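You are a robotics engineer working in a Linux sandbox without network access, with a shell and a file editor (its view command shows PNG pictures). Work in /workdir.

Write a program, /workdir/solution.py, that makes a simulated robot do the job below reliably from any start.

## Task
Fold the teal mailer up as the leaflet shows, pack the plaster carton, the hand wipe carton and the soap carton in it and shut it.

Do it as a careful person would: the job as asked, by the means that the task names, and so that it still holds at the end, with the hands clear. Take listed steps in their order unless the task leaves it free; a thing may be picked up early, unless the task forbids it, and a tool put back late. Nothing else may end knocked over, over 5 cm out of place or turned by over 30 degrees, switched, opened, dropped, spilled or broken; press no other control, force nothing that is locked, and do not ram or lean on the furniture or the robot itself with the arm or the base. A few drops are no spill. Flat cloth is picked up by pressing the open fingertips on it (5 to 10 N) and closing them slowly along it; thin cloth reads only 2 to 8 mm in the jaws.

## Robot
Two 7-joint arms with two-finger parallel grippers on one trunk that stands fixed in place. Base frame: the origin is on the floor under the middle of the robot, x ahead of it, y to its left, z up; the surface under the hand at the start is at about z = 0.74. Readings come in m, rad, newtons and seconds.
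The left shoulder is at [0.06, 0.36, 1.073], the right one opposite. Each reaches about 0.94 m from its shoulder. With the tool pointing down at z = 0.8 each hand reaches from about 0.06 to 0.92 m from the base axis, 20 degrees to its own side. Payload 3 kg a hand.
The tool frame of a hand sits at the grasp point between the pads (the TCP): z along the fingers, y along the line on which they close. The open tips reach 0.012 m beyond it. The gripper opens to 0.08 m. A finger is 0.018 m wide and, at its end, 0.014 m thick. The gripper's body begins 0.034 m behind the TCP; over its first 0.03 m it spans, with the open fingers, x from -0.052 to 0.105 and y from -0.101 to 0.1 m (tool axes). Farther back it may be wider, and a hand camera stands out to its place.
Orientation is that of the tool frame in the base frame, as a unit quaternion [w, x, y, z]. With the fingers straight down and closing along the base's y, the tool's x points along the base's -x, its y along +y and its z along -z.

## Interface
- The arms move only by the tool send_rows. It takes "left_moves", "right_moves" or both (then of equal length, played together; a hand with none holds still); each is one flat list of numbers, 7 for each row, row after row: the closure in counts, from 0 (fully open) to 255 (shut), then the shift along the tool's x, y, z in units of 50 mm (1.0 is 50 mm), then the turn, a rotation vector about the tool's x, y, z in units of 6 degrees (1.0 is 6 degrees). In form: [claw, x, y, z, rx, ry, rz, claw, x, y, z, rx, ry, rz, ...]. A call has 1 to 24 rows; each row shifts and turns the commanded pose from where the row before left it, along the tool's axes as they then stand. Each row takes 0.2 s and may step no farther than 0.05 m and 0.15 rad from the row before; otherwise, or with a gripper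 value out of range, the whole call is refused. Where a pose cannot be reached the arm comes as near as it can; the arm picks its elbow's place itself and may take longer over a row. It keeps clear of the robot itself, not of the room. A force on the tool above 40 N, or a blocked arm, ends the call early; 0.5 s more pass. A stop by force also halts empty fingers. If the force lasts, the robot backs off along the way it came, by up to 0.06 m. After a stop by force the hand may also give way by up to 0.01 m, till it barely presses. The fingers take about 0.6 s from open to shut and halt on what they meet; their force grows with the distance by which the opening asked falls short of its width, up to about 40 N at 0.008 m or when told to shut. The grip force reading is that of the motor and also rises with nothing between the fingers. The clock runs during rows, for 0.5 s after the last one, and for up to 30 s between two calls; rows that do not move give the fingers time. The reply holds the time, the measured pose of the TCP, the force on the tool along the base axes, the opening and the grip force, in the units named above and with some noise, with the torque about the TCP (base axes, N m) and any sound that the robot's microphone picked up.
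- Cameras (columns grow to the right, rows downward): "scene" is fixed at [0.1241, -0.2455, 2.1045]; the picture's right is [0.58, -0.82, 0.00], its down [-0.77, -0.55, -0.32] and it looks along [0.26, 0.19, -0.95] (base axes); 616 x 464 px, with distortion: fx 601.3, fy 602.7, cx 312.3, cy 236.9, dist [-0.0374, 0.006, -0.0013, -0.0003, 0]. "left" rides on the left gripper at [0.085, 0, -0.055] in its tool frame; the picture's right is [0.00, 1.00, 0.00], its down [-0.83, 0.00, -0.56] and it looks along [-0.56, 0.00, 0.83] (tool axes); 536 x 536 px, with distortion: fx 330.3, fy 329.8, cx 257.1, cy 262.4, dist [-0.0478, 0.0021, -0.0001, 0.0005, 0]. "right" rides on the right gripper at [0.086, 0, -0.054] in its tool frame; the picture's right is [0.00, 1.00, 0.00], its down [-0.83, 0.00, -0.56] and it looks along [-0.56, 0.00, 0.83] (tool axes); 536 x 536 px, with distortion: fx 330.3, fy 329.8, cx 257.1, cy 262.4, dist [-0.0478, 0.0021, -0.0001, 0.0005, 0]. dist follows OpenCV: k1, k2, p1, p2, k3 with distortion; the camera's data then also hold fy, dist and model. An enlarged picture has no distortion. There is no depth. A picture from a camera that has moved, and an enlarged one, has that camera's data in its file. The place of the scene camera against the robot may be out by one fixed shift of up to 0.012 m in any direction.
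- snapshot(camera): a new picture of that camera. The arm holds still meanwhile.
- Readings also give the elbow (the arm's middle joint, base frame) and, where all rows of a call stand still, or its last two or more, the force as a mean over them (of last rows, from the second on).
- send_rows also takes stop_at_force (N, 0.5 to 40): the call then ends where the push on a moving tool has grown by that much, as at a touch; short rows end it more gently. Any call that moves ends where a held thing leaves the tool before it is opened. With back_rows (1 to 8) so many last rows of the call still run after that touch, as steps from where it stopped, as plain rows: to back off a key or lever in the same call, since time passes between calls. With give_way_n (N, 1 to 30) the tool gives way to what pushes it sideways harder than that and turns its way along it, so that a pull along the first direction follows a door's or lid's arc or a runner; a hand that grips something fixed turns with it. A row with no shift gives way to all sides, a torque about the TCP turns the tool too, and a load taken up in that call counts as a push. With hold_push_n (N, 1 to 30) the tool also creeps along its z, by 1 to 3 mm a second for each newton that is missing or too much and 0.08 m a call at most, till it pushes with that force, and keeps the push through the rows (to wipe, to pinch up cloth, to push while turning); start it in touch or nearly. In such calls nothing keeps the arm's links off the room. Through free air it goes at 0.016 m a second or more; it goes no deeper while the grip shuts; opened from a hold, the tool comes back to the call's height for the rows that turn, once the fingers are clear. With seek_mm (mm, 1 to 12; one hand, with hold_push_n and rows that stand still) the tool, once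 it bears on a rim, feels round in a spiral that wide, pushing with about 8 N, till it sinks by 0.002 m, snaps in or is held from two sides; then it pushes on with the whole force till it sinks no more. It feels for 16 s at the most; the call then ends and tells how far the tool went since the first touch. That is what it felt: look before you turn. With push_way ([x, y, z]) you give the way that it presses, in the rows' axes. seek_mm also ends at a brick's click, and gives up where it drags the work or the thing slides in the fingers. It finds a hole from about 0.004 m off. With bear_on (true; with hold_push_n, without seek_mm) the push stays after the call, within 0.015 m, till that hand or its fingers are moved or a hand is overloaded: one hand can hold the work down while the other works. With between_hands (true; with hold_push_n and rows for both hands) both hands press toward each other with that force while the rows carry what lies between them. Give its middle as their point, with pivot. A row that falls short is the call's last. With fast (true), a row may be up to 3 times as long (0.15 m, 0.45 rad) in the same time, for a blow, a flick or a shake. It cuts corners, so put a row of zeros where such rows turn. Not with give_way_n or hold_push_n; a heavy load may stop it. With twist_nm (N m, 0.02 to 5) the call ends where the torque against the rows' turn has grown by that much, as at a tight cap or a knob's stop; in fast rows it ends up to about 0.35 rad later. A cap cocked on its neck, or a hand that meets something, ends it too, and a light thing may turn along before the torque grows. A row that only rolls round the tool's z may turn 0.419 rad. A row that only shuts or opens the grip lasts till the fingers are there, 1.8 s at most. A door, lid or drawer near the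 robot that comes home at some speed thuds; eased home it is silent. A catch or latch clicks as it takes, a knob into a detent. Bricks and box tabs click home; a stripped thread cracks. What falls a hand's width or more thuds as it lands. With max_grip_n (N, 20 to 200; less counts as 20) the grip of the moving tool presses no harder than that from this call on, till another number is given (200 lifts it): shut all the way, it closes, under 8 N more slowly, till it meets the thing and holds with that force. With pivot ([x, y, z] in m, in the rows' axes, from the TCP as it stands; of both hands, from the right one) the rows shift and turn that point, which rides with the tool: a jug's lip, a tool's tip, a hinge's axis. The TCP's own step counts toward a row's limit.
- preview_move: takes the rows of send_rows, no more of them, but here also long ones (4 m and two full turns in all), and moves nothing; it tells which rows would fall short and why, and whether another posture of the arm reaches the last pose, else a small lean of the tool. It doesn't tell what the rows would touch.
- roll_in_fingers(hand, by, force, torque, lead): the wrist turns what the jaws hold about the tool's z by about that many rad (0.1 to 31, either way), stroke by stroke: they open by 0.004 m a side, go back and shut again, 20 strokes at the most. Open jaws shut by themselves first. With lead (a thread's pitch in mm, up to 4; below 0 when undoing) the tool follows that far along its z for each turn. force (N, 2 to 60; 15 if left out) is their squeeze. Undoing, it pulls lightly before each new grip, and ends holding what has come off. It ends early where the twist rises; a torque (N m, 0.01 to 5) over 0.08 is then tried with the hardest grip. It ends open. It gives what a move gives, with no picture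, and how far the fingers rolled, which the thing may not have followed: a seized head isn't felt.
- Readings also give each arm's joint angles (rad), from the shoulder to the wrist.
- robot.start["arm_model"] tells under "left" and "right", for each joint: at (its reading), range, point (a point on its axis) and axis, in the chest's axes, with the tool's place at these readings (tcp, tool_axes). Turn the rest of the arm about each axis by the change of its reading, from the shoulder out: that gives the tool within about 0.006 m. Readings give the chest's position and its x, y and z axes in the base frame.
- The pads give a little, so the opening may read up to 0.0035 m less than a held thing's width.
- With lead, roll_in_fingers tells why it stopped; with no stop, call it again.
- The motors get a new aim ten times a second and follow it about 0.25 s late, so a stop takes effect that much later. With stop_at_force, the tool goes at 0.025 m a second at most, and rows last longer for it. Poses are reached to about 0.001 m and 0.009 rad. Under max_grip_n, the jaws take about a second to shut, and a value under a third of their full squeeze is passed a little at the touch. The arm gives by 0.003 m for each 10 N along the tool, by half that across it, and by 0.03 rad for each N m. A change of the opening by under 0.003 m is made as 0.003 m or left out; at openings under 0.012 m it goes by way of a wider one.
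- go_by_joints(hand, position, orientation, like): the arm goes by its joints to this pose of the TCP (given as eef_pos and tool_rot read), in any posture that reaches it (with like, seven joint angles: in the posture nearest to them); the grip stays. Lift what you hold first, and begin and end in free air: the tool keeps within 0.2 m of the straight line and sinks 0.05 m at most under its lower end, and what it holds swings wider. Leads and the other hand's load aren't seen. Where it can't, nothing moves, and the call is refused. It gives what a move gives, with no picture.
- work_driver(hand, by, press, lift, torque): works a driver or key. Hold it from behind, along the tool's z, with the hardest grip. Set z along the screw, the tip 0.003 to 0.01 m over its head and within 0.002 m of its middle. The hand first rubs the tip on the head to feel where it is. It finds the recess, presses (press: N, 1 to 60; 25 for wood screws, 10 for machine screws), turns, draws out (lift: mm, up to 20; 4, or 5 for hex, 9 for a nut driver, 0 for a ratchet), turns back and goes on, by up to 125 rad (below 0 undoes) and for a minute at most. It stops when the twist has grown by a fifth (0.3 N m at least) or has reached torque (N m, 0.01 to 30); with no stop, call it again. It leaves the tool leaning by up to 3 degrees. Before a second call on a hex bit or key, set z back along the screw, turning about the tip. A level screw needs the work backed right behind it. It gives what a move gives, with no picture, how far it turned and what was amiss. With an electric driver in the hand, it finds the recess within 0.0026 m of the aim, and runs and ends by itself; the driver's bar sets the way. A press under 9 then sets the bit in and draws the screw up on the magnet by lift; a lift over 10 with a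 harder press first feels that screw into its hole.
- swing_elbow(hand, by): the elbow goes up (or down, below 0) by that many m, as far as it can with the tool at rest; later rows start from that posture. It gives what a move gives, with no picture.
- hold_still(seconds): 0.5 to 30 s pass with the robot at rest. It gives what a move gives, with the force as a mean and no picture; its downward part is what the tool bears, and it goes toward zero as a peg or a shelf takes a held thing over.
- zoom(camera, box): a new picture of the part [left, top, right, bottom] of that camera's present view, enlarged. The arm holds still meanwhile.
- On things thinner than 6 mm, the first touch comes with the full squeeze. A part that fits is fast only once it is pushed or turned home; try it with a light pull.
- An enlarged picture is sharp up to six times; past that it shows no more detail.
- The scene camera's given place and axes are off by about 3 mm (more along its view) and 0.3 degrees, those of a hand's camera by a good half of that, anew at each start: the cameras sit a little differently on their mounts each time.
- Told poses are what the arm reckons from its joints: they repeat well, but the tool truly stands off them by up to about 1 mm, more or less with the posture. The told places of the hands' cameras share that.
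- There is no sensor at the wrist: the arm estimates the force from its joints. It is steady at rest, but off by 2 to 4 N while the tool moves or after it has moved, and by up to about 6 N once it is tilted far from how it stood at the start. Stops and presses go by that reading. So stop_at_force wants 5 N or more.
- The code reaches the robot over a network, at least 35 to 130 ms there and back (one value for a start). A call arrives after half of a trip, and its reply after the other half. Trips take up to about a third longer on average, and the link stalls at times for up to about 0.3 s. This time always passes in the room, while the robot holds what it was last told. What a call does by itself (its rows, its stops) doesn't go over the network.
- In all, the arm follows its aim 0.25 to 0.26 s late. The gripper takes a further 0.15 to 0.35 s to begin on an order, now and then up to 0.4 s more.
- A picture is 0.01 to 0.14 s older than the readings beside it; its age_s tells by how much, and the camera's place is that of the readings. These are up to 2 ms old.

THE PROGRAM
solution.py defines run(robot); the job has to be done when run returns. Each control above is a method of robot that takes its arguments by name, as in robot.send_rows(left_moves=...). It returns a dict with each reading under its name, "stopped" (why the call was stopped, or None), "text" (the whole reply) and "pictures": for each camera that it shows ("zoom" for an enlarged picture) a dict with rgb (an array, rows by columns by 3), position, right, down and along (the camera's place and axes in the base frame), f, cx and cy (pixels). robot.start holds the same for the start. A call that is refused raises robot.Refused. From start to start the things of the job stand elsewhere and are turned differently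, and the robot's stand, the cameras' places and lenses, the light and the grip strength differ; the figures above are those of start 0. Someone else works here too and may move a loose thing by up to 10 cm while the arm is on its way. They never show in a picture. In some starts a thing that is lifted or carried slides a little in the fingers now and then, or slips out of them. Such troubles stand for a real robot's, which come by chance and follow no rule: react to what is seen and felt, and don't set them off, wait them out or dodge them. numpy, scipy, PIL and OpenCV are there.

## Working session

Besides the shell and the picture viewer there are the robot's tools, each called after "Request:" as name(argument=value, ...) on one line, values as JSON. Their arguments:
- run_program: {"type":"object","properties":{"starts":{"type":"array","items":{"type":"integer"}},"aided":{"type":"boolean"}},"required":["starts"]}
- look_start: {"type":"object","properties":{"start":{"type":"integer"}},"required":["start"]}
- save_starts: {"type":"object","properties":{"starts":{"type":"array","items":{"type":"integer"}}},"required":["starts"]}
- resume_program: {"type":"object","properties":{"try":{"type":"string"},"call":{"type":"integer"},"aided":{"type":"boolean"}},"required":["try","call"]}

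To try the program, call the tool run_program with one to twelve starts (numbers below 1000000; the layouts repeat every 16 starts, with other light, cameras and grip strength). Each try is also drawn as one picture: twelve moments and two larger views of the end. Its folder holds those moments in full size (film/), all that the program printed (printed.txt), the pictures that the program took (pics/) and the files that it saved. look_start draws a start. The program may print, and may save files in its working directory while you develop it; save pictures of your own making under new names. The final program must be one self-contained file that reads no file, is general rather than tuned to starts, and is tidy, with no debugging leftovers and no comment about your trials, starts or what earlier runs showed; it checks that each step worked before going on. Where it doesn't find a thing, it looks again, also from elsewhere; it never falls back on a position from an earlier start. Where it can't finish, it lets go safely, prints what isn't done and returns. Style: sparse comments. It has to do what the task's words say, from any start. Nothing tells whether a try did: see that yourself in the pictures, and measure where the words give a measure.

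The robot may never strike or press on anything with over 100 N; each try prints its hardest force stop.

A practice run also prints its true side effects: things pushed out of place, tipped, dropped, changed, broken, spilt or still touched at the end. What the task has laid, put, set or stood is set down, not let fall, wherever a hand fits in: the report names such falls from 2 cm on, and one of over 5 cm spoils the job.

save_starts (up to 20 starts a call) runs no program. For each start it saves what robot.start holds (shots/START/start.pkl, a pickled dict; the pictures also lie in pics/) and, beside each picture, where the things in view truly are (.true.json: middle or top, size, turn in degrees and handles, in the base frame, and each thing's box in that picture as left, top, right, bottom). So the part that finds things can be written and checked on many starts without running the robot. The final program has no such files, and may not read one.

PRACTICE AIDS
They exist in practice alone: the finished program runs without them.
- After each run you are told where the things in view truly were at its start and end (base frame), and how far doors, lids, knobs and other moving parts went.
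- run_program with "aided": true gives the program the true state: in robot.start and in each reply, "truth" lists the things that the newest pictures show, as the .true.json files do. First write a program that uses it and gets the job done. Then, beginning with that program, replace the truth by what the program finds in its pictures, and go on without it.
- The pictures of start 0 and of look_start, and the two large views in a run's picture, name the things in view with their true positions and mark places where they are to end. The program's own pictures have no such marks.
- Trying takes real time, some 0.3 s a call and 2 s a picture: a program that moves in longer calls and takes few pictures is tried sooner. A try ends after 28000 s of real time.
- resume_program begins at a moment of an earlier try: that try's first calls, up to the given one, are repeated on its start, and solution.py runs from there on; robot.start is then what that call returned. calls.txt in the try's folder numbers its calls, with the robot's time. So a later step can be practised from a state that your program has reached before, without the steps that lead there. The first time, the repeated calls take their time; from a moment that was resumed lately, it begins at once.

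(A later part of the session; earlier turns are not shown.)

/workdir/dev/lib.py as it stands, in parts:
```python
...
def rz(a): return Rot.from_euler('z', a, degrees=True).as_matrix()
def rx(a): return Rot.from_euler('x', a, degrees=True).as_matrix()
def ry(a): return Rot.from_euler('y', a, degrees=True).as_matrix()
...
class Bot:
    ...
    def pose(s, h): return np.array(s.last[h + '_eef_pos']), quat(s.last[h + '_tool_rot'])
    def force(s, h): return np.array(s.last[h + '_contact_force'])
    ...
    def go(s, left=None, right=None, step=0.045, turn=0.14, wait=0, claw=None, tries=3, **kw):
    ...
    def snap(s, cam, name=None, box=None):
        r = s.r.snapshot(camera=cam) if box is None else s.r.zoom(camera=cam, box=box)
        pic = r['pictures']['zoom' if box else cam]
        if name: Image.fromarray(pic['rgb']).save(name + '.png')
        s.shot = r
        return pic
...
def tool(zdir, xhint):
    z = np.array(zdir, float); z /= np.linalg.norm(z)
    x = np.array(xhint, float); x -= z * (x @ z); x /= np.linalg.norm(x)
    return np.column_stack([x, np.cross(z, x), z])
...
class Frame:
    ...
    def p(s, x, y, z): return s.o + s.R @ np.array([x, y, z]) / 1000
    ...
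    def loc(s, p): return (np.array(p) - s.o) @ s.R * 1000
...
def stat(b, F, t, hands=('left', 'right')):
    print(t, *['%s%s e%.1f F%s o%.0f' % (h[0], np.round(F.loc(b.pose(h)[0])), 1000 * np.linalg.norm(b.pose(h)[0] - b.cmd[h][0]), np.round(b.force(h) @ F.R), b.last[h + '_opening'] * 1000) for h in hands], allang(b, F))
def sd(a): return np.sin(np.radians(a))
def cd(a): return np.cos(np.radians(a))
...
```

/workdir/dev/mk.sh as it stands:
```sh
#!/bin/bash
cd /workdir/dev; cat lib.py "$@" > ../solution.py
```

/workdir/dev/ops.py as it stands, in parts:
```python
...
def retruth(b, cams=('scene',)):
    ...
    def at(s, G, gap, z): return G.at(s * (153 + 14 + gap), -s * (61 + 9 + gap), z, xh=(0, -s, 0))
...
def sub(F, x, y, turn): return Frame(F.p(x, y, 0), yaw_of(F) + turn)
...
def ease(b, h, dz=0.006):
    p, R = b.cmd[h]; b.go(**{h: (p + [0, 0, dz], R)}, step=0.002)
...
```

Request:
resume_program(try="025_start13", call=7, aided=true)

```text
start 13: the program ran to its end; ended at 39 s after 20 calls; force stops 2, the hardest at 40 N; side effects: refill box is still touched; picture: runs/035_start13/film.png
truly, at the start (base frame, m): teal mailer middle [0.502, -0.188, 0.741], turned -4.0 degrees; plaster carton middle [0.44, -0.409, 0.748], turned 51.0 degrees; teal mailer inside top [0.502, -0.184, 0.743], turned -4.0 degrees; hand wipe carton middle [0.551, -0.38, 0.748], turned -34.0 degrees; soap carton middle [0.475, 0.255, 0.748], turned -96.0 degrees; teal mailer front wall middle [0.496, -0.276, 0.741], turned to 0.0 degrees (shut 90.0, open 0.0); teal mailer tuck flap middle [0.519, 0.068, 0.741], turned to -0.0 degrees (shut 90.0, open 0.0); teal mailer left front ear middle [0.373, -0.267, 0.741], turned to -0.0 degrees (shut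 90.0, open 0.0); teal mailer lid middle [0.513, -0.014, 0.741], turned to -0.0 degrees (shut 90.0, open 0.0); teal mailer left lid wing middle [0.403, -0.006, 0.741], turned to 0.0 degrees (shut 90.0, open 0.0); teal mailer right front ear middle [0.619, -0.283, 0.741], turned to -0.0 degrees (shut 90.0, open 0.0); teal mailer back wall middle [0.508, -0.1, 0.741], turned to -0.0 degrees (shut 90.0, open 0.0); teal mailer right lid wing middle [0.624, -0.02, 0.741], turned to 0.0 degrees (shut 90.0, open 0.0); teal mailer left back ear middle [0.384, -0.094, 0.741], turned to 0.0 degrees (shut 90.0, open 0.0); teal mailer left outer wall middle [0.372, -0.18, 0.741], turned to -0.0 degrees (shut 90.0, open 0.0); teal mailer left wall top middle [0.34, -0.178, 0.741], turned to -0.0 degrees (shut 90.0, open 0.0)
truly, at the end (base frame, m): teal mailer middle [0.502, -0.064, 0.741], turned -38.0 degrees; plaster carton middle [0.44, -0.409, 0.748], turned 51.0 degrees; teal mailer inside top [0.504, -0.061, 0.743], turned -38.0 degrees; hand wipe carton middle [0.551, -0.38, 0.748], turned -34.0 degrees; teal mailer front wall middle [0.448, -0.133, 0.746], turned to 9.0 degrees (shut 90.0, open 0.0); teal mailer back wall middle [0.556, 0.005, 0.742], turned to 0.1 degrees (shut 90.0, open 0.0); teal mailer right outer wall middle [0.604, -0.144, 0.742], turned to 0.7 degrees (shut 90.0, open 0.0); teal mailer right front ear middle [0.546, -0.208, 0.746], turned to 0.1 degrees (shut 90.0, open 0.0); teal mailer right back ear middle [0.652, -0.072, 0.742], turned to 0.2 degrees (shut 90.0, open 0.0); teal mailer right wall top middle [0.63, -0.164, 0.742], turned to 0.0 degrees (shut 90.0, open 0.0); teal mailer left outer wall middle [0.399, 0.015, 0.741], turned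 to 0.0 degrees (shut 90.0, open 0.0); teal mailer left front ear middle [0.351, -0.057, 0.746], turned to 0.1 degrees (shut 90.0, open 0.0); teal mailer left back ear middle [0.457, 0.08, 0.742], turned to 0.5 degrees (shut 90.0, open 0.0); teal mailer right inner wall middle [0.655, -0.183, 0.743], turned to -0.0 degrees (shut 90.0, open 0.0); teal mailer lid middle [0.609, 0.073, 0.742], turned to -0.1 degrees (shut 90.0, open 0.0); teal mailer left wall top middle [0.373, 0.035, 0.742], turned to 0.0 degrees (shut 90.0, open 0.0)
truly, parts that move: teal mailer front wall turns from 90 (shut) to 0 (open) degrees: 0 at the start, 0 to 21.7 on the way, 9 at the end; teal mailer tuck flap turns from 90 (shut) to 0 (open) degrees: -0 at the start, -0 to -0 on the way, -0 at the end; teal mailer left front ear turns from 90 (shut) to 0 (open) degrees: -0 at the start, -0 to 0.1 on the way, 0.1 at the end; teal mailer lid turns from 90 (shut) to 0 (open) degrees: -0 at the start, -0.1 to -0 on the way, -0.1 at the end; teal mailer left lid wing turns from 90 (shut) to 0 (open) degrees: 0 at the start, 0 to 0.1 on the way, 0.1 at the end; teal mailer right front ear turns from 90 (shut) to 0 (open) degrees: -0 at the start, -0 to 0.1 on the way, 0.1 at the end; teal mailer back wall turns from 90 (shut) to 0 (open) degrees: -0 at the start, -0 to 0.1 on the way, 0.1 at the end; teal mailer right lid wing turns from 90 (shut) to 0 (open) degrees: 0 at the start, 0 to 0 on the way, 0 at the end
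12.299999999999978
STOPPED t=24 row 9 (left hand): the force on the tool passed its limit at 40 N (th
STOPPED t=28 row 3 (left hand): the force on the tool passed its limit at 40 N (th
load l[24.  7. 17.] e10.2 F[-7.  4. 26.] o0 r[  27. -121.   12.] e4.3 F[-0. -8.  0.] o0 lbe=0 M[3. 5. 1.] -0 t0
15.0 l[24.  7. 17.] e10.2 F[-7.  4. 26.] o0 r[  28. -120.   23.] e5.3 F[ 1. -8. -4.] o0 F=10 lbe=0 M[3. 5. 1.] -0 t0
30.0 l[25.  7. 17.] e10.3 F[-5.  5. 25.] o0 r[  28. -116.   35.] e5.9 F[  0. -12.  -2.] o0 F=22 lbe=0 M[4. 5. 1.] -0 t0
45 l[25.  8. 17.] e10.6 F[-3.  5. 25.] o0 r[  28. -104.   47.] e0.9 F[ 0. -1. -1.] o0 F=9 lbe=0 ro=1 M[4. 7. 1.] -0 t0
off l[25.  8. 17.] e10.6 F[-2.  5. 24.] o0 r[  28. -128.   30.] e0.9 F[-1.  1. -0.] o0 F=9 lbe=0 ro=1 M[4. 7. 1.] -0 t0
```

```bash
cd /workdir; cat > dev/ops2.py <<'EOF'
def press(b, h, F, x, y, n=24, top=3, **o):
    R = F.at(0, 0, 0, **o)[1]; z = top + 12.3 * abs(R[2, 2]) + 9 * abs(R[2, 0]) + (14 + 40 * (1 - b.claw[h] / 255)) * abs(R[2, 1])
    b.go(**{h: F.at(x, y, z + 4, **o)}); f0 = b.force(h)[2]; z -= n / 2.8
    b.go(**{h: F.at(x, y, z, **o)}, step=0.002)
    for _ in range(2):
        miss = n - (b.force(h)[2] - f0)
        if miss < 2.5: break
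        z -= miss / 2.6; b.go(**{h: F.at(x, y, z, **o)}, step=0.002)
def tabletouch(b, h, G, y):
    b.go(**{h: [G.at(0, y - 3, 60), G.at(0, y, 16)]})
    b.go(**{h: G.at(0, y, 10.8)}, step=0.0015); return G.loc(b.pose(h)[0])[2] - 12.3
def edge(G, y, z, l=0):
    """Pose whose leading lower finger edge is at (y, z) of G, leaning l away from +y."""
    d = np.array([0, sd(l), -cd(l)]); f = np.array([0, cd(l), sd(l)])
    return G.at(*(np.array([0, y, z]) - 12.3 * d - 9 * f), zdir=d)
def onface(G, a, r, l): return edge(G, -r * cd(a) - 1.5 * sd(a), 1.5 + r * sd(a) - 1.5 * cd(a), l)
def load(b, h, G, L, z0, pen):
    """Push on the flap's edge until the arm gives by pen; returns the hinge frame as felt."""
    y = -L + pen + 1
    for _ in range(3):
        b.go(**{h: edge(G, y, z0)}, step=0.002)
        got = G.loc(b.pose(h)[0])[1] + 9
        if y - got > pen - 1: break
        y = got + pen + 1
    return sub(G, 0, got + L, 0)
def crease(b, h, G, L, F, z0, pen=6.5, top=30):
    G = load(b, h, G, L, z0, pen); stat(b, F, 'load')
    def arc(a, p=pen): return edge(G, -(L - p) * cd(a), z0 + (L - p) * sd(a))
    b.go(**{h: [arc(a) for a in np.linspace(0, top, 9)[1:]]}); stat(b, F, top)
    b.go(**{h: [arc(a, p) for a, p in zip(np.linspace(top, 0.4 * top - 3, 6), [pen] * 3 + [3, 0, -4])] + [edge(G, -L - 5, z0 + 3)]}); stat(b, F, 'off')
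    return G
def scoop(b, h, G, L, F, z0, pen=5, lean=28):
    b.go(**{h: [edge(G, -L - 4, z0 + 0.3), edge(G, -L + pen, z0 + 0.3)]}, step=0.002); stat(b, F, 'load')
    A = [0, 4, 8, 12, 16, 22, 30, 40, 50, 60]
    r = np.interp(A, [0, 16, 40], [L - pen, L - pen, L - 13]); l = np.interp(A, [0, 16], [0, lean])
    b.go(**{h: [edge(G, -r[i] * cd(a), z0 + 0.3 + r[i] * sd(a), l[i]) for i, a in enumerate(A)][1:]}); stat(b, F, 'scoop')
def over(b, h, G, L, F, top, lean=28):
    r = L - 13
    b.go(**{h: [onface(G, a, r, lean) for a in list(range(70, top - 10, 10)) + [top - 10, top - 6, top - 3, top]]}); stat(b, F, top)
    b.go(**{h: [onface(G, a, r, lean) for a in range(top - 10, 55, -12)] + [edge(G, -45, 45, lean)]}); stat(b, F, 'off')
EOF
cat > dev/e17.py <<'EOF'
def run(robot):
    b = Bot(robot); F = retruth(b)
    H = dict(zdir=(0, -0.36, -1), xh=(0, 1, 0))
    b.go(right=F.at(28, -150, 120), claw=255); b.go(left=F.at(22, 5, 120, **H), claw=255)
    G = sub(F, 28, -59, 0); z0 = tabletouch(b, 'right', G, -58 - 13); print(z0)
    press(b, 'left', F, 22, 5, n=21, **H); b.snap('scene')
    G = crease(b, 'right', G, 58, F, z0)
    scoop(b, 'right', G, 58, F, z0); ease(b, 'left', 0.003)
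    over(b, 'right', G, 58, F, 138)
    b.go(left=F.at(18, 8, 130, **H), right=G.at(0, -60, 130))
    F = retruth(b)
    H = dict(zdir=(0, 0.36, -1), xh=(0, -1, 0))
    b.go(left=F.at(0, 305, 130, xh=(0, 1, 0))); b.go(right=F.at(0, 165, 130, **H))
    G = sub(F, 0, 231.6, 180); z0 = tabletouch(b, 'left', G, -52 - 13); print(z0)
    press(b, 'right', F, 0, 175, n=21, **H); b.snap('scene')
    G = crease(b, 'left', G, 52, F, z0)
    scoop(b, 'left', G, 52, F, z0); ease(b, 'right', 0.003)
    over(b, 'left', G, 52, F, 125)
    b.go(right=F.at(0, 165, 130, **H), left=G.at(0, -60, 130)); b.snap('scene')
EOF
dev/mk.sh ops.py ops2.py e17.py
```

```text
(no output)
```

Request:
resume_program(try="025_start13", call=7, aided=true)

```text
start 13: the program ran to its end; ended at 91 s after 56 calls; force stops 6, the hardest at 40 N; side effects: none; picture: runs/036_start13/film.png
truly, at the start (base frame, m): teal mailer middle [0.502, -0.188, 0.741], turned -4.0 degrees; plaster carton middle [0.44, -0.409, 0.748], turned 51.0 degrees; teal mailer inside top [0.502, -0.184, 0.743], turned -4.0 degrees; hand wipe carton middle [0.551, -0.38, 0.748], turned -34.0 degrees; soap carton middle [0.475, 0.255, 0.748], turned -96.0 degrees; teal mailer front wall middle [0.496, -0.276, 0.741], turned to 0.0 degrees (shut 90.0, open 0.0); teal mailer tuck flap middle [0.519, 0.068, 0.741], turned to -0.0 degrees (shut 90.0, open 0.0); teal mailer left front ear middle [0.373, -0.267, 0.741], turned to -0.0 degrees (shut 90.0, open 0.0); teal mailer lid middle [0.513, -0.014, 0.741], turned to -0.0 degrees (shut 90.0, open 0.0); teal mailer left lid wing middle [0.403, -0.006, 0.741], turned to 0.0 degrees (shut 90.0, open 0.0); teal mailer right front ear middle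 [0.619, -0.283, 0.741], turned to -0.0 degrees (shut 90.0, open 0.0); teal mailer back wall middle [0.508, -0.1, 0.741], turned to -0.0 degrees (shut 90.0, open 0.0); teal mailer right lid wing middle [0.624, -0.02, 0.741], turned to 0.0 degrees (shut 90.0, open 0.0); teal mailer left back ear middle [0.384, -0.094, 0.741], turned to 0.0 degrees (shut 90.0, open 0.0); teal mailer left outer wall middle [0.372, -0.18, 0.741], turned to -0.0 degrees (shut 90.0, open 0.0); teal mailer left wall top middle [0.34, -0.178, 0.741], turned to -0.0 degrees (shut 90.0, open 0.0)
truly, at the end (base frame, m): teal mailer middle [0.505, -0.061, 0.742], turned -37.0 degrees; plaster carton middle [0.44, -0.409, 0.748], turned 51.0 degrees; teal mailer inside top [0.507, -0.058, 0.743], turned -37.0 degrees; soap carton middle [0.475, 0.255, 0.748], turned -96.0 degrees; teal mailer tuck flap middle [0.653, 0.132, 0.764], turned to 62.1 degrees (shut 90.0, open 0.0); teal mailer lid middle [0.611, 0.077, 0.742], turned to 0.0 degrees (shut 90.0, open 0.0); teal mailer back wall middle [0.558, 0.009, 0.742], turned to -0.0 degrees (shut 90.0, open 0.0); teal mailer right lid wing middle [0.7, 0.01, 0.742], turned to 0.1 degrees (shut 90.0, open 0.0); teal mailer left lid wing middle [0.524, 0.145, 0.742], turned to 0.1 degrees (shut 90.0, open 0.0); teal mailer right back ear middle [0.655, -0.068, 0.742], turned to 0.2 degrees (shut 90.0, open 0.0); teal mailer left back ear middle [0.459, 0.083, 0.742], turned to 0.4 degrees (shut 90.0, open 0.0); teal mailer right outer wall middle [0.608, -0.141, 0.742], turned to 0.1 degrees (shut 90.0, open 0.0); teal mailer left outer wall middle [0.401, 0.018, 0.742], turned to 0.0 degrees (shut 90.0, open 0.0); teal mailer right wall top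 middle [0.633, -0.16, 0.742], turned to 0.0 degrees (shut 90.0, open 0.0); teal mailer left wall top middle [0.376, 0.037, 0.742], turned to 0.0 degrees (shut 90.0, open 0.0); teal mailer front wall middle [0.451, -0.131, 0.742], turned to 0.0 degrees (shut 90.0, open 0.0)
truly, parts that move: teal mailer front wall turns from 90 (shut) to 0 (open) degrees: 0 at the start, 0 to 0.5 on the way, 0 at the end; teal mailer tuck flap turns from 90 (shut) to 0 (open) degrees: -0 at the start, -0 to 124.6 on the way, 62.1 at the end; teal mailer left front ear turns from 90 (shut) to 0 (open) degrees: -0 at the start, -0 to 0.1 on the way, 0.1 at the end; teal mailer lid turns from 90 (shut) to 0 (open) degrees: -0 at the start, -0 to -0 on the way, 0 at the end; teal mailer left lid wing turns from 90 (shut) to 0 (open) degrees: 0 at the start, 0 to 0.1 on the way, 0.1 at the end; teal mailer right front ear turns from 90 (shut) to 0 (open) degrees: -0 at the start, -0 to 0.1 on the way, 0.1 at the end; teal mailer back wall turns from 90 (shut) to 0 (open) degrees: -0 at the start, -0 to -0 on the way, -0 at the end; teal mailer right lid wing turns from 90 (shut) to 0 (open) degrees: 0 at the start, 0 to 0.1 on the way, 0.1 at the end
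-2.3092638912203256e-14
STOPPED t=23 row 3 (right hand): the force on the tool passed its limit at 40 N (t
STOPPED t=25 row 7 (left hand): the force on the tool passed its limit at 40 N (th
STOPPED t=29 row 4 (right hand): the force on the tool passed its limit at 40 N (t
STOPPED t=35 row 2 (left hand): the force on the tool passed its limit at 40 N (th
STOPPED t=40 row 2 (left hand): the force on the tool passed its limit at 40 N (th
load l[25.  8. 17.] e9.6 F[-1.  5. 20.] o0 r[  28. -117.   12.] e3.7 F[  0. -11.   1.] o0 lbe=0 M[5. 9. 1.] -0 t0
STOPPED t=45 row 3 (left hand): the force on the tool passed its limit at 40 N (th
30 l[25.  9. 17.] e10.1 F[-1.  6. 21.] o0 r[  28. -103.   39.] e0.7 F[-1.  0. -3.] o0 lbe=0 M[ 5. 11.  1.] -0 t0
off l[25.  9. 17.] e10.1 F[-2.  5. 22.] o0 r[  28. -122.   16.] e0.7 F[-0.  2. -0.] o0 lbe=0 M[ 5. 11.  1.] -0 t0
load l[25.  9. 17.] e10.1 F[-1.  5. 22.] o0 r[  27. -115.   13.] e2.8 F[-1. -6.  2.] o0 lbe=0 M[ 5. 11.  1.] -0 t0
scoop l[25.  9. 17.] e10.2 F[-1.  5. 22.] o0 r[ 28. -86.  46.] e0.6 F[ 1. -1. -3.] o0 lbe=0 M[ 5. 11.  1.] -0 t0
138 l[25.  9. 17.] e7.7 F[ 1.  6. 15.] o0 r[ 29. -34.  46.] e6.9 F[  1. -12.  11.] o0 lbe=0 M[ 5. 11.  1.] -0 t0
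off l[25.  8. 17.] e7.6 F[ 1.  5. 14.] o0 r[  28. -108.   52.] e0.7 F[ 0. -0. -2.] o0 lbe=0 M[ 5. 11.  1.] -0 t0
-2.3092638912203256e-14
load l[  1. 293.  12.] e8.0 F[ 3. 16.  2.] o0 r[ -0. 175.  17.] e10.5 F[-2. -9. 19.] o0  M[0. 1. 2.] -0 t0
30 l[ -0. 289.  34.] e8.2 F[ 1. 15. -0.] o0 r[ -0. 175.  17.] e10.5 F[-2. -9. 19.] o0 T=24 M[0. 1. 2.] -0 t0
off l[  1. 298.  14.] e1.6 F[-0. -1.  2.] o0 r[ -0. 175.  17.] e10.5 F[-1. -8. 19.] o0 T=8 M[0. 1. 2.] -0 t0
load l[  1. 293.  12.] e4.7 F[ 2. 10.  4.] o0 r[ -0. 175.  17.] e10.5 F[-2. -8. 19.] o0 T=8 M[0. 1. 2.] -0 t0
scoop l[  0. 268.  39.] e2.8 F[1. 6. 1.] o0 r[ -0. 175.  17.] e10.5 F[-2. -7. 17.] o0 T=58 M[0. 1. 2.] -0 t0
125 l[  0. 226.  39.] e2.1 F[1. 6. 2.] o0 r[ -0. 175.  17.] e7.6 F[-1. -6. 13.] o0 T=125 M[0. 1. 2.] -0 t0
off l[  1. 291.  50.] e2.1 F[ 1. -1.  0.] o0 r[ -0. 175.  17.] e7.6 F[-1. -6. 14.] o0 T=62 M[0. 1. 2.] -0 t0
```

```bash
cd /workdir; cat > dev/e18.py <<'EOF'
def run(robot):
    b = Bot(robot); F = retruth(b)
    def j(t): print(t, 't=%.0f' % b.last['clock'], *[str(np.round(np.degrees(b.last[h + '_joint angles']), 1)) + str(np.round(b.force(h))) for h in ('left', 'right')])
    H = dict(zdir=(0, -0.36, -1), xh=(0, 1, 0))
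    b.go(right=F.at(28, -150, 120), claw=255); b.go(left=F.at(22, 5, 120, **H), claw=255); j('up')
    G = sub(F, 28, -59, 0); z0 = tabletouch(b, 'right', G, -58 - 13); j('table')
    for k in range(2):
        b.go(right=b.cmd['right'], wait=14, tries=0); j('still')
    c = b.cmd['right']
    for k in range(2):
        b.go(left=F.at(22, 5, 25, **H), tries=0); j('left down')
        b.go(left=F.at(22, 5, 120, **H), tries=0); j('left up')
    b.go(right=G.at(0, -71, 20))
    press(b, 'left', F, 22, 5, n=21, **H); j('pressed')
    for k in range(2):
        b.go(left=b.cmd['left'], wait=14, tries=0); j('still')
    for k in range(2):
        b.go(right=G.at(0, -71, 100)); j('right up')
        b.go(right=G.at(0, -71, 20)); j('right down')
    print(b.last['text'][:900])
EOF
dev/mk.sh ops.py ops2.py e18.py
```

```text
(no output)
```

Request:
resume_program(try="025_start13", call=7, aided=false)

```text
start 13: the program crashed; ended at 12 s after 1 calls; force stops 0; side effects: none; picture: runs/037_start13/film.png
truly, at the start (base frame, m): teal mailer middle [0.502, -0.188, 0.741], turned -4.0 degrees; plaster carton middle [0.44, -0.409, 0.748], turned 51.0 degrees; teal mailer inside top [0.502, -0.184, 0.743], turned -4.0 degrees; hand wipe carton middle [0.551, -0.38, 0.748], turned -34.0 degrees; soap carton middle [0.475, 0.255, 0.748], turned -96.0 degrees; teal mailer front wall middle [0.496, -0.276, 0.741], turned to 0.0 degrees (shut 90.0, open 0.0); teal mailer tuck flap middle [0.519, 0.068, 0.741], turned to -0.0 degrees (shut 90.0, open 0.0); teal mailer left front ear middle [0.373, -0.267, 0.741], turned to -0.0 degrees (shut 90.0, open 0.0); teal mailer lid middle [0.513, -0.014, 0.741], turned to -0.0 degrees (shut 90.0, open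 0.0); teal mailer left lid wing middle [0.403, -0.006, 0.741], turned to 0.0 degrees (shut 90.0, open 0.0); teal mailer right front ear middle [0.619, -0.283, 0.741], turned to -0.0 degrees (shut 90.0, open 0.0); teal mailer back wall middle [0.508, -0.1, 0.741], turned to -0.0 degrees (shut 90.0, open 0.0); teal mailer right lid wing middle [0.624, -0.02, 0.741], turned to 0.0 degrees (shut 90.0, open 0.0); teal mailer left back ear middle [0.384, -0.094, 0.741], turned to 0.0 degrees (shut 90.0, open 0.0); teal mailer left outer wall middle [0.372, -0.18, 0.741], turned to -0.0 degrees (shut 90.0, open 0.0); teal mailer left wall top middle [0.34, -0.178, 0.741], turned to -0.0 degrees (shut 90.0, open 0.0)
truly, at the end (base frame, m): teal mailer middle [0.495, -0.067, 0.742], turned -38.0 degrees; plaster carton middle [0.44, -0.409, 0.748], turned 51.0 degrees; teal mailer inside top [0.497, -0.063, 0.743], turned -38.0 degrees; soap carton middle [0.475, 0.255, 0.748], turned -96.0 degrees; teal mailer left back ear middle [0.451, 0.078, 0.742], turned to 0.5 degrees (shut 90.0, open 0.0); teal mailer right front ear middle [0.539, -0.211, 0.742], turned to 0.1 degrees (shut 90.0, open 0.0); teal mailer right wall top middle [0.623, -0.166, 0.742], turned to 0.1 degrees (shut 90.0, open 0.0); teal mailer right inner wall middle [0.648, -0.186, 0.742], turned to 0.0 degrees (shut 90.0, open 0.0); teal mailer right outer wall middle [0.597, -0.147, 0.742], turned to 0.0 degrees (shut 90.0, open 0.0); teal mailer left wall top middle [0.367, 0.033, 0.742], turned to 0.0 degrees (shut 90.0, open 0.0); teal mailer left inner wall middle [0.342, 0.053, 0.742], turned to 0.0 degrees (shut 90.0, open 0.0); teal mailer left outer wall middle [0.392, 0.013, 0.742], turned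 to 0.0 degrees (shut 90.0, open 0.0); teal mailer left lid wing middle [0.515, 0.14, 0.742], turned to 0.1 degrees (shut 90.0, open 0.0); teal mailer right back ear middle [0.645, -0.074, 0.742], turned to 0.0 degrees (shut 90.0, open 0.0); teal mailer back wall middle [0.549, 0.003, 0.742], turned to -0.0 degrees (shut 90.0, open 0.0); teal mailer front wall middle [0.441, -0.136, 0.742], turned to 0.0 degrees (shut 90.0, open 0.0)
truly, parts that move: teal mailer front wall turns from 90 (shut) to 0 (open) degrees: 0 at the start, 0 to 0 on the way, 0 at the end; teal mailer tuck flap turns from 90 (shut) to 0 (open) degrees: -0 at the start, -0 to -0 on the way, -0 at the end; teal mailer left front ear turns from 90 (shut) to 0 (open) degrees: -0 at the start, -0 to -0 on the way, -0 at the end; teal mailer lid turns from 90 (shut) to 0 (open) degrees: -0 at the start, -0 to -0 on the way, -0 at the end; teal mailer left lid wing turns from 90 (shut) to 0 (open) degrees: 0 at the start, 0 to 0.1 on the way, 0.1 at the end; teal mailer right front ear turns from 90 (shut) to 0 (open) degrees: -0 at the start, -0 to 0.1 on the way, 0.1 at the end; teal mailer back wall turns from 90 (shut) to 0 (open) degrees: -0 at the start, -0 to -0 on the way, -0 at the end; teal mailer right lid wing turns from 90 (shut) to 0 (open) degrees: 0 at the start, 0 to 0 on the way, 0 at the end
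Traceback (most recent call last):
  File "solution.py", line 232, in run
    b = Bot(robot); F = retruth(b)
                        ~~~~~~~^^^
  File "solution.py", line 133, in retruth
    A = [(0, 0)]; B = [T['teal mailer']['centre'][:2]]
                       ~^^^^^^^^^^^^^^^
KeyError: 'teal mailer'
```

View /workdir/runs/036_start13/film.png

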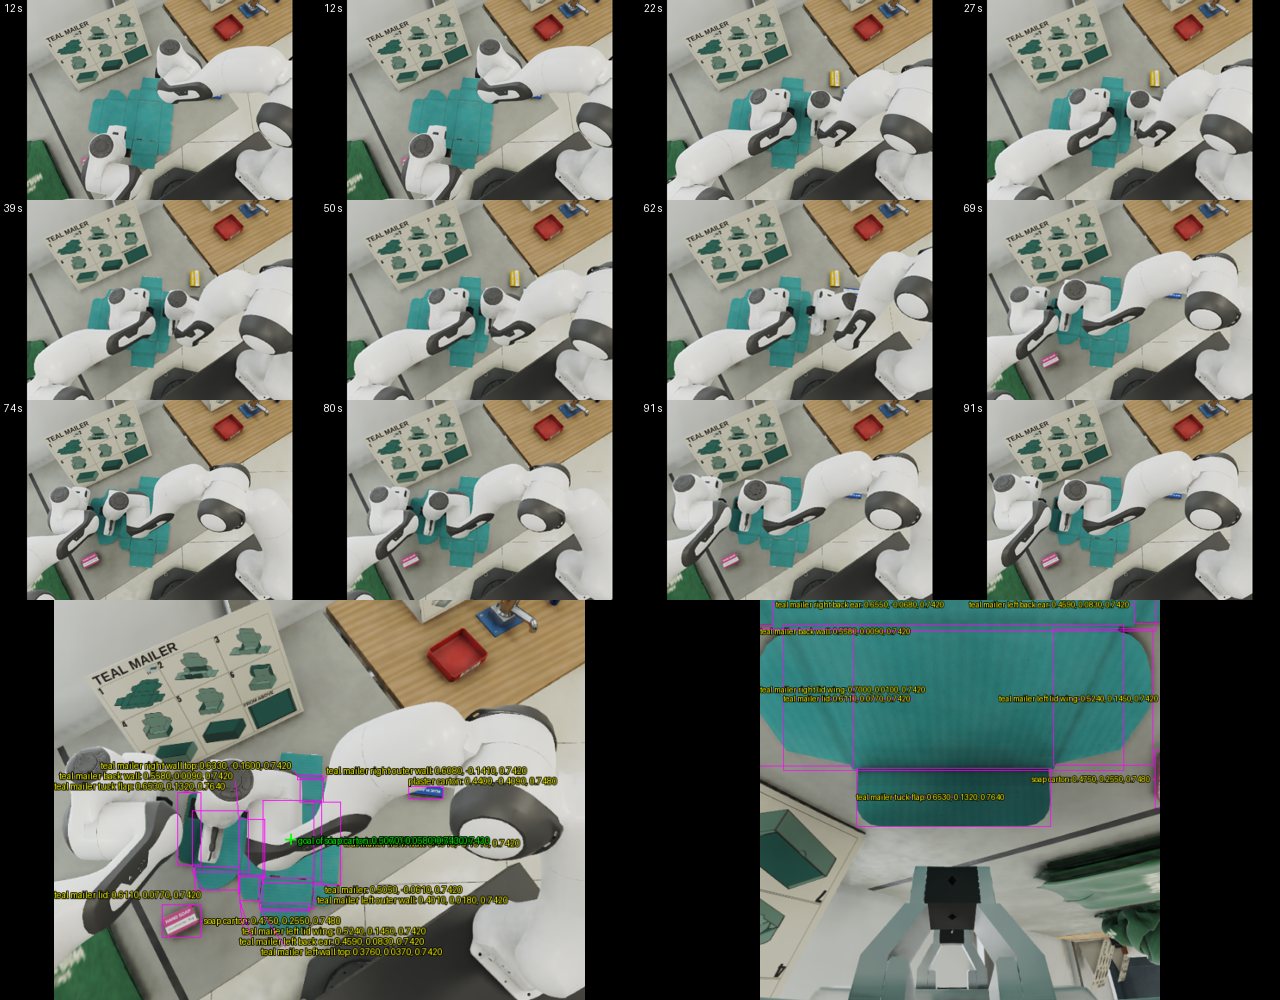

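Request:
resume_program(try="025_start13", call=7, aided=true)

```text
start 13: the program ran to its end; ended at 47 s after 21 calls; force stops 0; side effects: refill box is still touched; picture: runs/038_start13/film.png
truly, at the start (base frame, m): teal mailer middle [0.502, -0.188, 0.741], turned -4.0 degrees; plaster carton middle [0.44, -0.409, 0.748], turned 51.0 degrees; teal mailer inside top [0.502, -0.184, 0.743], turned -4.0 degrees; hand wipe carton middle [0.551, -0.38, 0.748], turned -34.0 degrees; soap carton middle [0.475, 0.255, 0.748], turned -96.0 degrees; teal mailer front wall middle [0.496, -0.276, 0.741], turned to 0.0 degrees (shut 90.0, open 0.0); teal mailer tuck flap middle [0.519, 0.068, 0.741], turned to -0.0 degrees (shut 90.0, open 0.0); teal mailer left front ear middle [0.373, -0.267, 0.741], turned to -0.0 degrees (shut 90.0, open 0.0); teal mailer lid middle [0.513, -0.014, 0.741], turned to -0.0 degrees (shut 90.0, open 0.0); teal mailer left lid wing middle [0.403, -0.006, 0.741], turned to 0.0 degrees (shut 90.0, open 0.0); teal mailer right front ear middle [0.619, -0.283, 0.741], turned to -0.0 degrees (shut 90.0, open 0.0); teal mailer back wall middle [0.508, -0.1, 0.741], turned to -0.0 degrees (shut 90.0, open 0.0); teal mailer right lid wing middle [0.624, -0.02, 0.741], turned to 0.0 degrees (shut 90.0, open 0.0); teal mailer left back ear middle [0.384, -0.094, 0.741], turned to 0.0 degrees (shut 90.0, open 0.0); teal mailer left outer wall middle [0.372, -0.18, 0.741], turned to -0.0 degrees (shut 90.0, open 0.0); teal mailer left wall top middle [0.34, -0.178, 0.741], turned to -0.0 degrees (shut 90.0, open 0.0)
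truly, at the end (base frame, m): teal mailer middle [0.495, -0.067, 0.741], turned -38.0 degrees; plaster carton middle [0.44, -0.409, 0.748], turned 51.0 degrees; teal mailer inside top [0.498, -0.064, 0.743], turned -38.0 degrees; hand wipe carton middle [0.551, -0.38, 0.748], turned -34.0 degrees; teal mailer front wall middle [0.441, -0.136, 0.742], turned to 0.0 degrees (shut 90.0, open 0.0); teal mailer back wall middle [0.55, 0.002, 0.741], turned to 0.0 degrees (shut 90.0, open 0.0); teal mailer right front ear middle [0.539, -0.211, 0.742], turned to 0.1 degrees (shut 90.0, open 0.0); teal mailer right outer wall middle [0.598, -0.147, 0.741], turned to 0.0 degrees (shut 90.0, open 0.0); teal mailer right wall top middle [0.623, -0.167, 0.742], turned to 0.1 degrees (shut 90.0, open 0.0); teal mailer left outer wall middle [0.393, 0.013, 0.742], turned to 0.0 degrees (shut 90.0, open 0.0); teal mailer left front ear middle [0.345, -0.059, 0.742], turned to 0.1 degrees (shut 90.0, open 0.0); teal mailer left back ear middle [0.451, 0.077, 0.742], turned to 0.5 degrees (shut 90.0, open 0.0); teal mailer lid middle [0.603, 0.071, 0.742], turned to 0.0 degrees (shut 90.0, open 0.0); teal mailer right inner wall middle [0.648, -0.186, 0.742], turned to 0.0 degrees (shut 90.0, open 0.0); teal mailer left wall top middle [0.367, 0.033, 0.742], turned to 0.0 degrees (shut 90.0, open 0.0); teal mailer right lid wing middle [0.691, 0.003, 0.742], turned to 0.0 degrees (shut 90.0, open 0.0)
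truly, parts that move: teal mailer front wall turns from 90 (shut) to 0 (open) degrees: 0 at the start, 0 to 0 on the way, 0 at the end; teal mailer tuck flap turns from 90 (shut) to 0 (open) degrees: -0 at the start, -0 to -0 on the way, -0 at the end; teal mailer left front ear turns from 90 (shut) to 0 (open) degrees: -0 at the start, -0 to 0.1 on the way, 0.1 at the end; teal mailer lid turns from 90 (shut) to 0 (open) degrees: -0 at the start, -0 to -0 on the way, 0 at the end; teal mailer left lid wing turns from 90 (shut) to 0 (open) degrees: 0 at the start, 0 to 0.1 on the way, 0.1 at the end; teal mailer right front ear turns from 90 (shut) to 0 (open) degrees: -0 at the start, -0 to 0.1 on the way, 0.1 at the end; teal mailer back wall turns from 90 (shut) to 0 (open) degrees: -0 at the start, -0 to -0 on the way, 0 at the end; teal mailer right lid wing turns from 90 (shut) to 0 (open) degrees: 0 at the start, 0 to 0 on the way, 0 at the end
.6   6.9 -20.9][-2. -1.  4.]
still t=21 [  4.8  37.6  37.9 110.   -3.9  39.6 -88.5][ 0. -0.  1.] [ 20.3  23.3   2.6 150.   -8.6   6.9 -20.9][-2. -1.  3.]
still t=25 [  4.8  37.6  37.9 110.   -3.9  39.6 -88.5][ 0. -0.  1.] [ 20.3  23.3   2.6 150.   -8.6   6.9 -20.9][-2. -1.  3.]
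left down t=26 [  9.2  48.7  32.5 107.   -8.2  31.7 -88.6][ 1. -1.  2.] [ 20.3  23.3   2.6 149.9  -8.6   6.9 -20.9][-2. -0.  4.]
left up t=27 [  4.4  37.7  38.3 110.1  -4.5  39.5 -88. ][ 1. -0.  1.] [ 20.3  23.3   2.6 150.   -8.6   6.9 -20.9][-2. -1.  3.]
left down t=28 [  8.7  48.9  32.8 107.   -8.9  31.8 -88.3][1. 1. 1.] [ 20.3  23.3   2.6 149.9  -8.6   6.9 -20.8][-3. -0.  4.]
left up t=30 [  4.8  37.6  37.8 110.   -3.9  39.5 -88.5][1. 0. 1.] [ 20.3  23.3   2.6 150.   -8.6   6.9 -20.8][-2. -1.  3.]
pressed t=34 [  9.6  49.6  31.9 106.6  -8.7  30.9 -88.5][-5.  4. 22.] [ 19.9  21.8   3.1 150.4  -8.4   7.9 -21. ][-0.  0. -2.]
still t=38 [  9.6  49.6  31.9 106.6  -8.7  30.9 -88.5][-5.  3. 22.] [ 19.9  21.8   3.1 150.4  -8.4   7.9 -21. ][ 0.  0. -2.]
still t=41 [  9.6  49.6  31.9 106.6  -8.7  30.9 -88.5][-5.  3. 22.] [ 19.9  21.8   3.1 150.4  -8.4   7.9 -21. ][-0.  0. -2.]
right up t=42 [  9.6  49.6  31.9 106.6  -8.7  30.9 -88.5][-4.  3. 20.] [ 15.5   6.4   8.7 153.4  -2.8  20.2 -25.3][ 0. -0. -2.]
right down t=43 [  9.6  49.6  31.9 106.6  -8.7  30.9 -88.5][-5.  3. 22.] [ 20.7  21.7   2.5 150.3  -6.6   8.1 -22.5][ 0. -0. -0.]
right up t=45 [  9.6  49.6  31.9 106.6  -8.7  30.9 -88.5][-4.  3. 21.] [ 17.3   6.4   6.9 153.4  -2.2  20.3 -25.8][ 0.  0. -2.]
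right down t=46 [  9.6  49.6  31.9 106.6  -8.7  30.9 -88.5][-4.  3. 21.] [ 20.1  21.9   2.9 150.3  -8.    7.9 -21.3][-1.  0. -1.]
clock: 46.5
left_eef_pos: [0.515, -0.0767, 0.7573]
left_tool_rot: [0.074, 0.886, 0.431, -0.151]
left_contact_force: [-4.1, 2.9, 21.1]
left_wrist_torque: [0.11, -0.04, -0.2]
left_opening: 0.0
left_grasp_force: 31.4
left_joint angles: [0.168, 0.866, 0.557, 1.861, -0.152, 0.539, -1.545]
left_elbow: [0.3349, 0.2692, 1.224]
right_eef_pos: [0.4376, -0.1857, 0.7594]
right_tool_rot: [0.0, -0.438, 0.899, 0.0]
right_contact_force: [-1.2, 0.2, -1.4]
right_wrist_torque: [-0.03, 0.01, -0.05]
right_opening: 0.0
right_grasp_force: 30.8
right_joint angles: [0.351, 0.382, 0.051, 2.623, -0.14, 0.138, -0.372]
right_elbow: [0.2409, -0.2891, 1.3349]
right joints allow a turn about the tool's z of: [2.618, -4.014]
chest position: [-0.0004, 0.0002, 1.0729]
chest axes: [[1.0, 0.0, 0.0005], [0.0, 1.0, -0.0001], [-0.0005, 0.0001, 1.0]]
```

```bash
cd /workdir; cat > dev/e18.py <<'EOF'
def run(robot):
    b = Bot(robot); F = retruth(b); b.quiet = 1
    A = dict(zdir=(0, -0.36, -1), xh=(0, 1, 0)); A2 = dict(zdir=(0.1, -0.36, -1), xh=(0.45, 1, 0))
    V = dict(zdir=(0, 0, -1), xh=(0, -1, 0)); V2 = dict(zdir=(0.04, 0.05, -1), xh=(0.2, -1, 0))
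    b.go(right=F.at(28, -150, 120), claw=255); b.go(left=F.at(22, 5, 120, **A), claw=255)
    for tag, H, P in (('aligned', A, V), ('skew', A2, V2), ('aligned', A, V), ('skew', A2, V2)):
        b.go(left=F.at(22, 5, 26, **H), right=F.at(28, -150, 18, **P))
        Rl = F.at(0, 0, 0, **H)[1]; zl = 3 + 12.3 * abs(Rl[2, 2]) + 9 * abs(Rl[2, 0]) + 14 * abs(Rl[2, 1])
        Rr = F.at(0, 0, 0, **P)[1]; zr = 12.3 * abs(Rr[2, 2]) + 9 * abs(Rr[2, 0]) + 14 * abs(Rr[2, 1])
        out = []
        for k in range(5):
            L = [F.at(22, 5, zl + d, **H) for d in (3, 1, -1, -3, -5, -7, -8)] + [F.at(22, 5 + d, zl - 8, **H) for d in (-1, -2, -3, -2, -1, 0, 1, 2, 3, 2, 1, 0)] + [F.at(22, 5, zl + d, **H) for d in (-5, -2, 1, 4)]
            R = [F.at(28, -150, zr + d, **P) for d in (3, 2, 1, 0, -1, -1, -1)] + [F.at(28, -150 + d, zr - 1, **P) for d in (-1, -2, -3, -2, -1, 0, 1, 2, 3, 2, 1, 0)] + [F.at(28, -150, zr + d, **P) for d in (0, 1, 2, 4)]
            r = b.go(left=L, right=R, tries=0)
            out.append(r['stopped'][15:24] if r['stopped'] else 'ok')
            if r['stopped']: b.go(left=L[-1], right=R[-1], tries=0)
        print(tag, out)
EOF
dev/mk.sh ops.py ops2.py e18.py
```

```text
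(no output)
```

Request:
resume_program(try="025_start13", call=7, aided=true)

```text
start 13: the program ran to its end; ended at 118 s after 33 calls; force stops 6, the hardest at 40 N; side effects: none; picture: runs/039_start13/film.png
truly, at the start (base frame, m): teal mailer middle [0.502, -0.188, 0.741], turned -4.0 degrees; plaster carton middle [0.44, -0.409, 0.748], turned 51.0 degrees; teal mailer inside top [0.502, -0.184, 0.743], turned -4.0 degrees; hand wipe carton middle [0.551, -0.38, 0.748], turned -34.0 degrees; soap carton middle [0.475, 0.255, 0.748], turned -96.0 degrees; teal mailer front wall middle [0.496, -0.276, 0.741], turned to 0.0 degrees (shut 90.0, open 0.0); teal mailer tuck flap middle [0.519, 0.068, 0.741], turned to -0.0 degrees (shut 90.0, open 0.0); teal mailer left front ear middle [0.373, -0.267, 0.741], turned to -0.0 degrees (shut 90.0, open 0.0); teal mailer lid middle [0.513, -0.014, 0.741], turned to -0.0 degrees (shut 90.0, open 0.0); teal mailer left lid wing middle [0.403, -0.006, 0.741], turned to 0.0 degrees (shut 90.0, open 0.0); teal mailer right front ear middle [0.619, -0.283, 0.741], turned to -0.0 degrees (shut 90.0, open 0.0); teal mailer back wall middle [0.508, -0.1, 0.741], turned to -0.0 degrees (shut 90.0, open 0.0); teal mailer right lid wing middle [0.624, -0.02, 0.741], turned to 0.0 degrees (shut 90.0, open 0.0); teal mailer left back ear middle [0.384, -0.094, 0.741], turned to 0.0 degrees (shut 90.0, open 0.0); teal mailer left outer wall middle [0.372, -0.18, 0.741], turned to -0.0 degrees (shut 90.0, open 0.0); teal mailer left wall top middle [0.34, -0.178, 0.741], turned to -0.0 degrees (shut 90.0, open 0.0)
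truly, at the end (base frame, m): teal mailer middle [0.503, -0.075, 0.741], turned -38.0 degrees; plaster carton middle [0.44, -0.409, 0.748], turned 51.0 degrees; teal mailer inside top [0.505, -0.072, 0.743], turned -38.0 degrees; hand wipe carton middle [0.551, -0.38, 0.748], turned -34.0 degrees; teal mailer front wall middle [0.449, -0.144, 0.742], turned to 0.1 degrees (shut 90.0, open 0.0); teal mailer back wall middle [0.557, -0.005, 0.741], turned to 0.0 degrees (shut 90.0, open 0.0); teal mailer right outer wall middle [0.605, -0.155, 0.742], turned to 0.0 degrees (shut 90.0, open 0.0); teal mailer right front ear middle [0.547, -0.219, 0.742], turned to 0.1 degrees (shut 90.0, open 0.0); teal mailer right back ear middle [0.654, -0.082, 0.742], turned to 0.0 degrees (shut 90.0, open 0.0); teal mailer left outer wall middle [0.4, 0.005, 0.742], turned to 0.0 degrees (shut 90.0, open 0.0); teal mailer left front ear middle [0.352, -0.067, 0.742], turned to 0.2 degrees (shut 90.0, open 0.0); teal mailer right wall top middle [0.631, -0.174, 0.742], turned to 0.0 degrees (shut 90.0, open 0.0); teal mailer left back ear middle [0.459, 0.07, 0.742], turned to 0.4 degrees (shut 90.0, open 0.0); teal mailer lid middle [0.61, 0.063, 0.742], turned to 0.0 degrees (shut 90.0, open 0.0); teal mailer left wall top middle [0.375, 0.025, 0.742], turned to -0.0 degrees (shut 90.0, open 0.0); teal mailer right inner wall middle [0.656, -0.194, 0.742], turned to -0.0 degrees (shut 90.0, open 0.0)
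truly, parts that move: teal mailer front wall turns from 90 (shut) to 0 (open) degrees: 0 at the start, 0 to 0.1 on the way, 0.1 at the end; teal mailer tuck flap turns from 90 (shut) to 0 (open) degrees: -0 at the start, -0 to -0 on the way, -0 at the end; teal mailer left front ear turns from 90 (shut) to 0 (open) degrees: -0 at the start, -0 to 0.2 on the way, 0.2 at the end; teal mailer lid turns from 90 (shut) to 0 (open) degrees: -0 at the start, -0 to -0 on the way, 0 at the end; teal mailer left lid wing turns from 90 (shut) to 0 (open) degrees: 0 at the start, 0 to 0.1 on the way, 0.1 at the end; teal mailer right front ear turns from 90 (shut) to 0 (open) degrees: -0 at the start, -0 to 0.1 on the way, 0.1 at the end; teal mailer back wall turns from 90 (shut) to 0 (open) degrees: -0 at the start, -0 to -0 on the way, 0 at the end; teal mailer right lid wing turns from 90 (shut) to 0 (open) degrees: 0 at the start, 0 to 0 on the way, 0 at the end
aligned ['14 (right', 'ok', 'ok', '15 (right', '17 (right']
skew ['ok', 'ok', 'ok', 'ok', 'ok']
aligned ['12 (left ', 'ok', '18 (right', '6 (right ', 'ok']
skew ['ok', 'ok', 'ok', 'ok', 'ok']
```

```bash
cd /workdir
cat > dev/ops2.py <<'EOF'
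BASE = tool((0, 0, -1), (0, -1, 0))
def corner(G, pt, R, toward=(0, 0, -1), o=0):
    """Pose with the fingertip corner that reaches farthest along toward at pt."""
    s = np.sign(np.array(toward) @ R + 1e-9)
    return G.p(*(np.array(pt, float) - R @ (s * [9, 14 + o / 2, 0] + [0, 0, 12.3]))), G.R @ R
def press(b, h, F, x, y, R, n=21, top=3):
    b.go(**{h: [corner(F, (x, y, 100), R), corner(F, (x, y, top + 4), R)]}); f0 = b.force(h)[2]; z = top - n / 2.8
    b.go(**{h: corner(F, (x, y, z), R)}, step=0.002)
    for _ in range(2):
        miss = n - (b.force(h)[2] - f0)
        if miss < 2.5: break
        z -= miss / 2.6; b.go(**{h: corner(F, (x, y, z), R)}, step=0.002)
def edge(G, y, z, l=0):
    """Pose whose leading lower finger corner is at (0, y, z) of G, leaning l away from +y."""
    R = rz(-4) @ ry(-2) @ rx(l - 2) @ BASE
    return G.p(*(np.array([0, y, z]) - R @ [-9, 14, 12.3])), G.R @ R
def felt(b, h, G): p, R = b.pose(h); return G.loc(p + R @ np.array([-9, 14, 12.3]) / 1000)
def tabletouch(b, h, G, y):
    b.go(**{h: [edge(G, y - 3, 50), edge(G, y, 4)]})
    b.go(**{h: edge(G, y, -1.5)}, step=0.002); return felt(b, h, G)[2]
def onface(G, a, r, l): return edge(G, -r * cd(a) - 1.5 * sd(a), 1.5 + r * sd(a) - 1.5 * cd(a), l)
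def load(b, h, G, L, z0, pen):
    """Push on the flap's edge until the arm gives by pen; returns the hinge frame as felt."""
    y = -L + pen + 1
    for _ in range(3):
        b.go(**{h: edge(G, y, z0)}, step=0.002)
        got = felt(b, h, G)[1]
        if y - got > pen - 1: break
        y = got + pen + 1
    return sub(G, 0, got + L, 0)
def crease(b, h, G, L, F, z0, pen=6.5, top=30):
    G = load(b, h, G, L, z0, pen); stat(b, F, 'load')
    def arc(a, p=pen): return edge(G, -(L - p) * cd(a), z0 + (L - p) * sd(a))
    b.go(**{h: [arc(a) for a in np.linspace(0, top, 9)[1:]]}); stat(b, F, top)
    b.go(**{h: [arc(a, p) for a, p in zip(np.linspace(top, 0.4 * top - 3, 6), [pen] * 3 + [3, 0, -4])] + [edge(G, -L - 5, z0 + 3)]}); stat(b, F, 'off')
    return G
def scoop(b, h, G, L, F, z0, pen=5, lean=28):
    b.go(**{h: [edge(G, -L - 4, z0 + 0.3), edge(G, -L + pen, z0 + 0.3)]}, step=0.002); stat(b, F, 'load')
    A = [0, 4, 8, 12, 16, 22, 30, 40, 50, 60]
    r = np.interp(A, [0, 16, 40], [L - pen, L - pen, L - 13]); l = np.interp(A, [0, 16], [0, lean])
    b.go(**{h: [edge(G, -r[i] * cd(a), z0 + 0.3 + r[i] * sd(a), l[i]) for i, a in enumerate(A)][1:]}); stat(b, F, 'scoop')
def over(b, h, G, L, F, top, lean=28):
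    r = L - 13
    b.go(**{h: [onface(G, a, r, lean) for a in list(range(70, top - 10, 10)) + [top - 10, top - 6, top - 3, top]]}); stat(b, F, top)
    b.go(**{h: [onface(G, a, r, lean) for a in range(top - 10, 55, -12)] + [edge(G, -45, 45, lean)]}); stat(b, F, 'off')
def up(b, **hz):
    b.go(**{h: (np.array([*b.cmd[h][0][:2], 0.74 + z / 1000]), b.cmd[h][1]) for h, z in hz.items()})
HOLD = rz(12) @ ry(4) @ rx(-20) @ rz(180) @ BASE
def raise_flap(b, F, holder, pusher, G, L, back, top):
    b.go(**{pusher: edge(G, -L - 30, 110)}, claw=255); b.go(**{holder: corner(G, (0, back, 110), HOLD)}, claw=255)
    z0 = tabletouch(b, pusher, G, -L - 5); print(z0)
    press(b, holder, G, 0, back, HOLD); b.snap('scene')
    G = crease(b, pusher, G, L, F, z0)
    scoop(b, pusher, G, L, F, z0); ease(b, holder, 0.003)
    over(b, pusher, G, L, F, top)
    up(b, left=130, right=130)
EOF
cat > dev/e17.py <<'EOF'
def run(robot):
    b = Bot(robot); F = retruth(b)
    raise_flap(b, F, 'left', 'right', sub(F, 22, -59, 0), 58, 62, 138)
    F = retruth(b)
    raise_flap(b, F, 'right', 'left', sub(F, 0, 231.6, 180), 52, 56, 125)
    b.snap('scene')
EOF
dev/mk.sh ops.py ops2.py e17.py
```

```text
(no output)
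```

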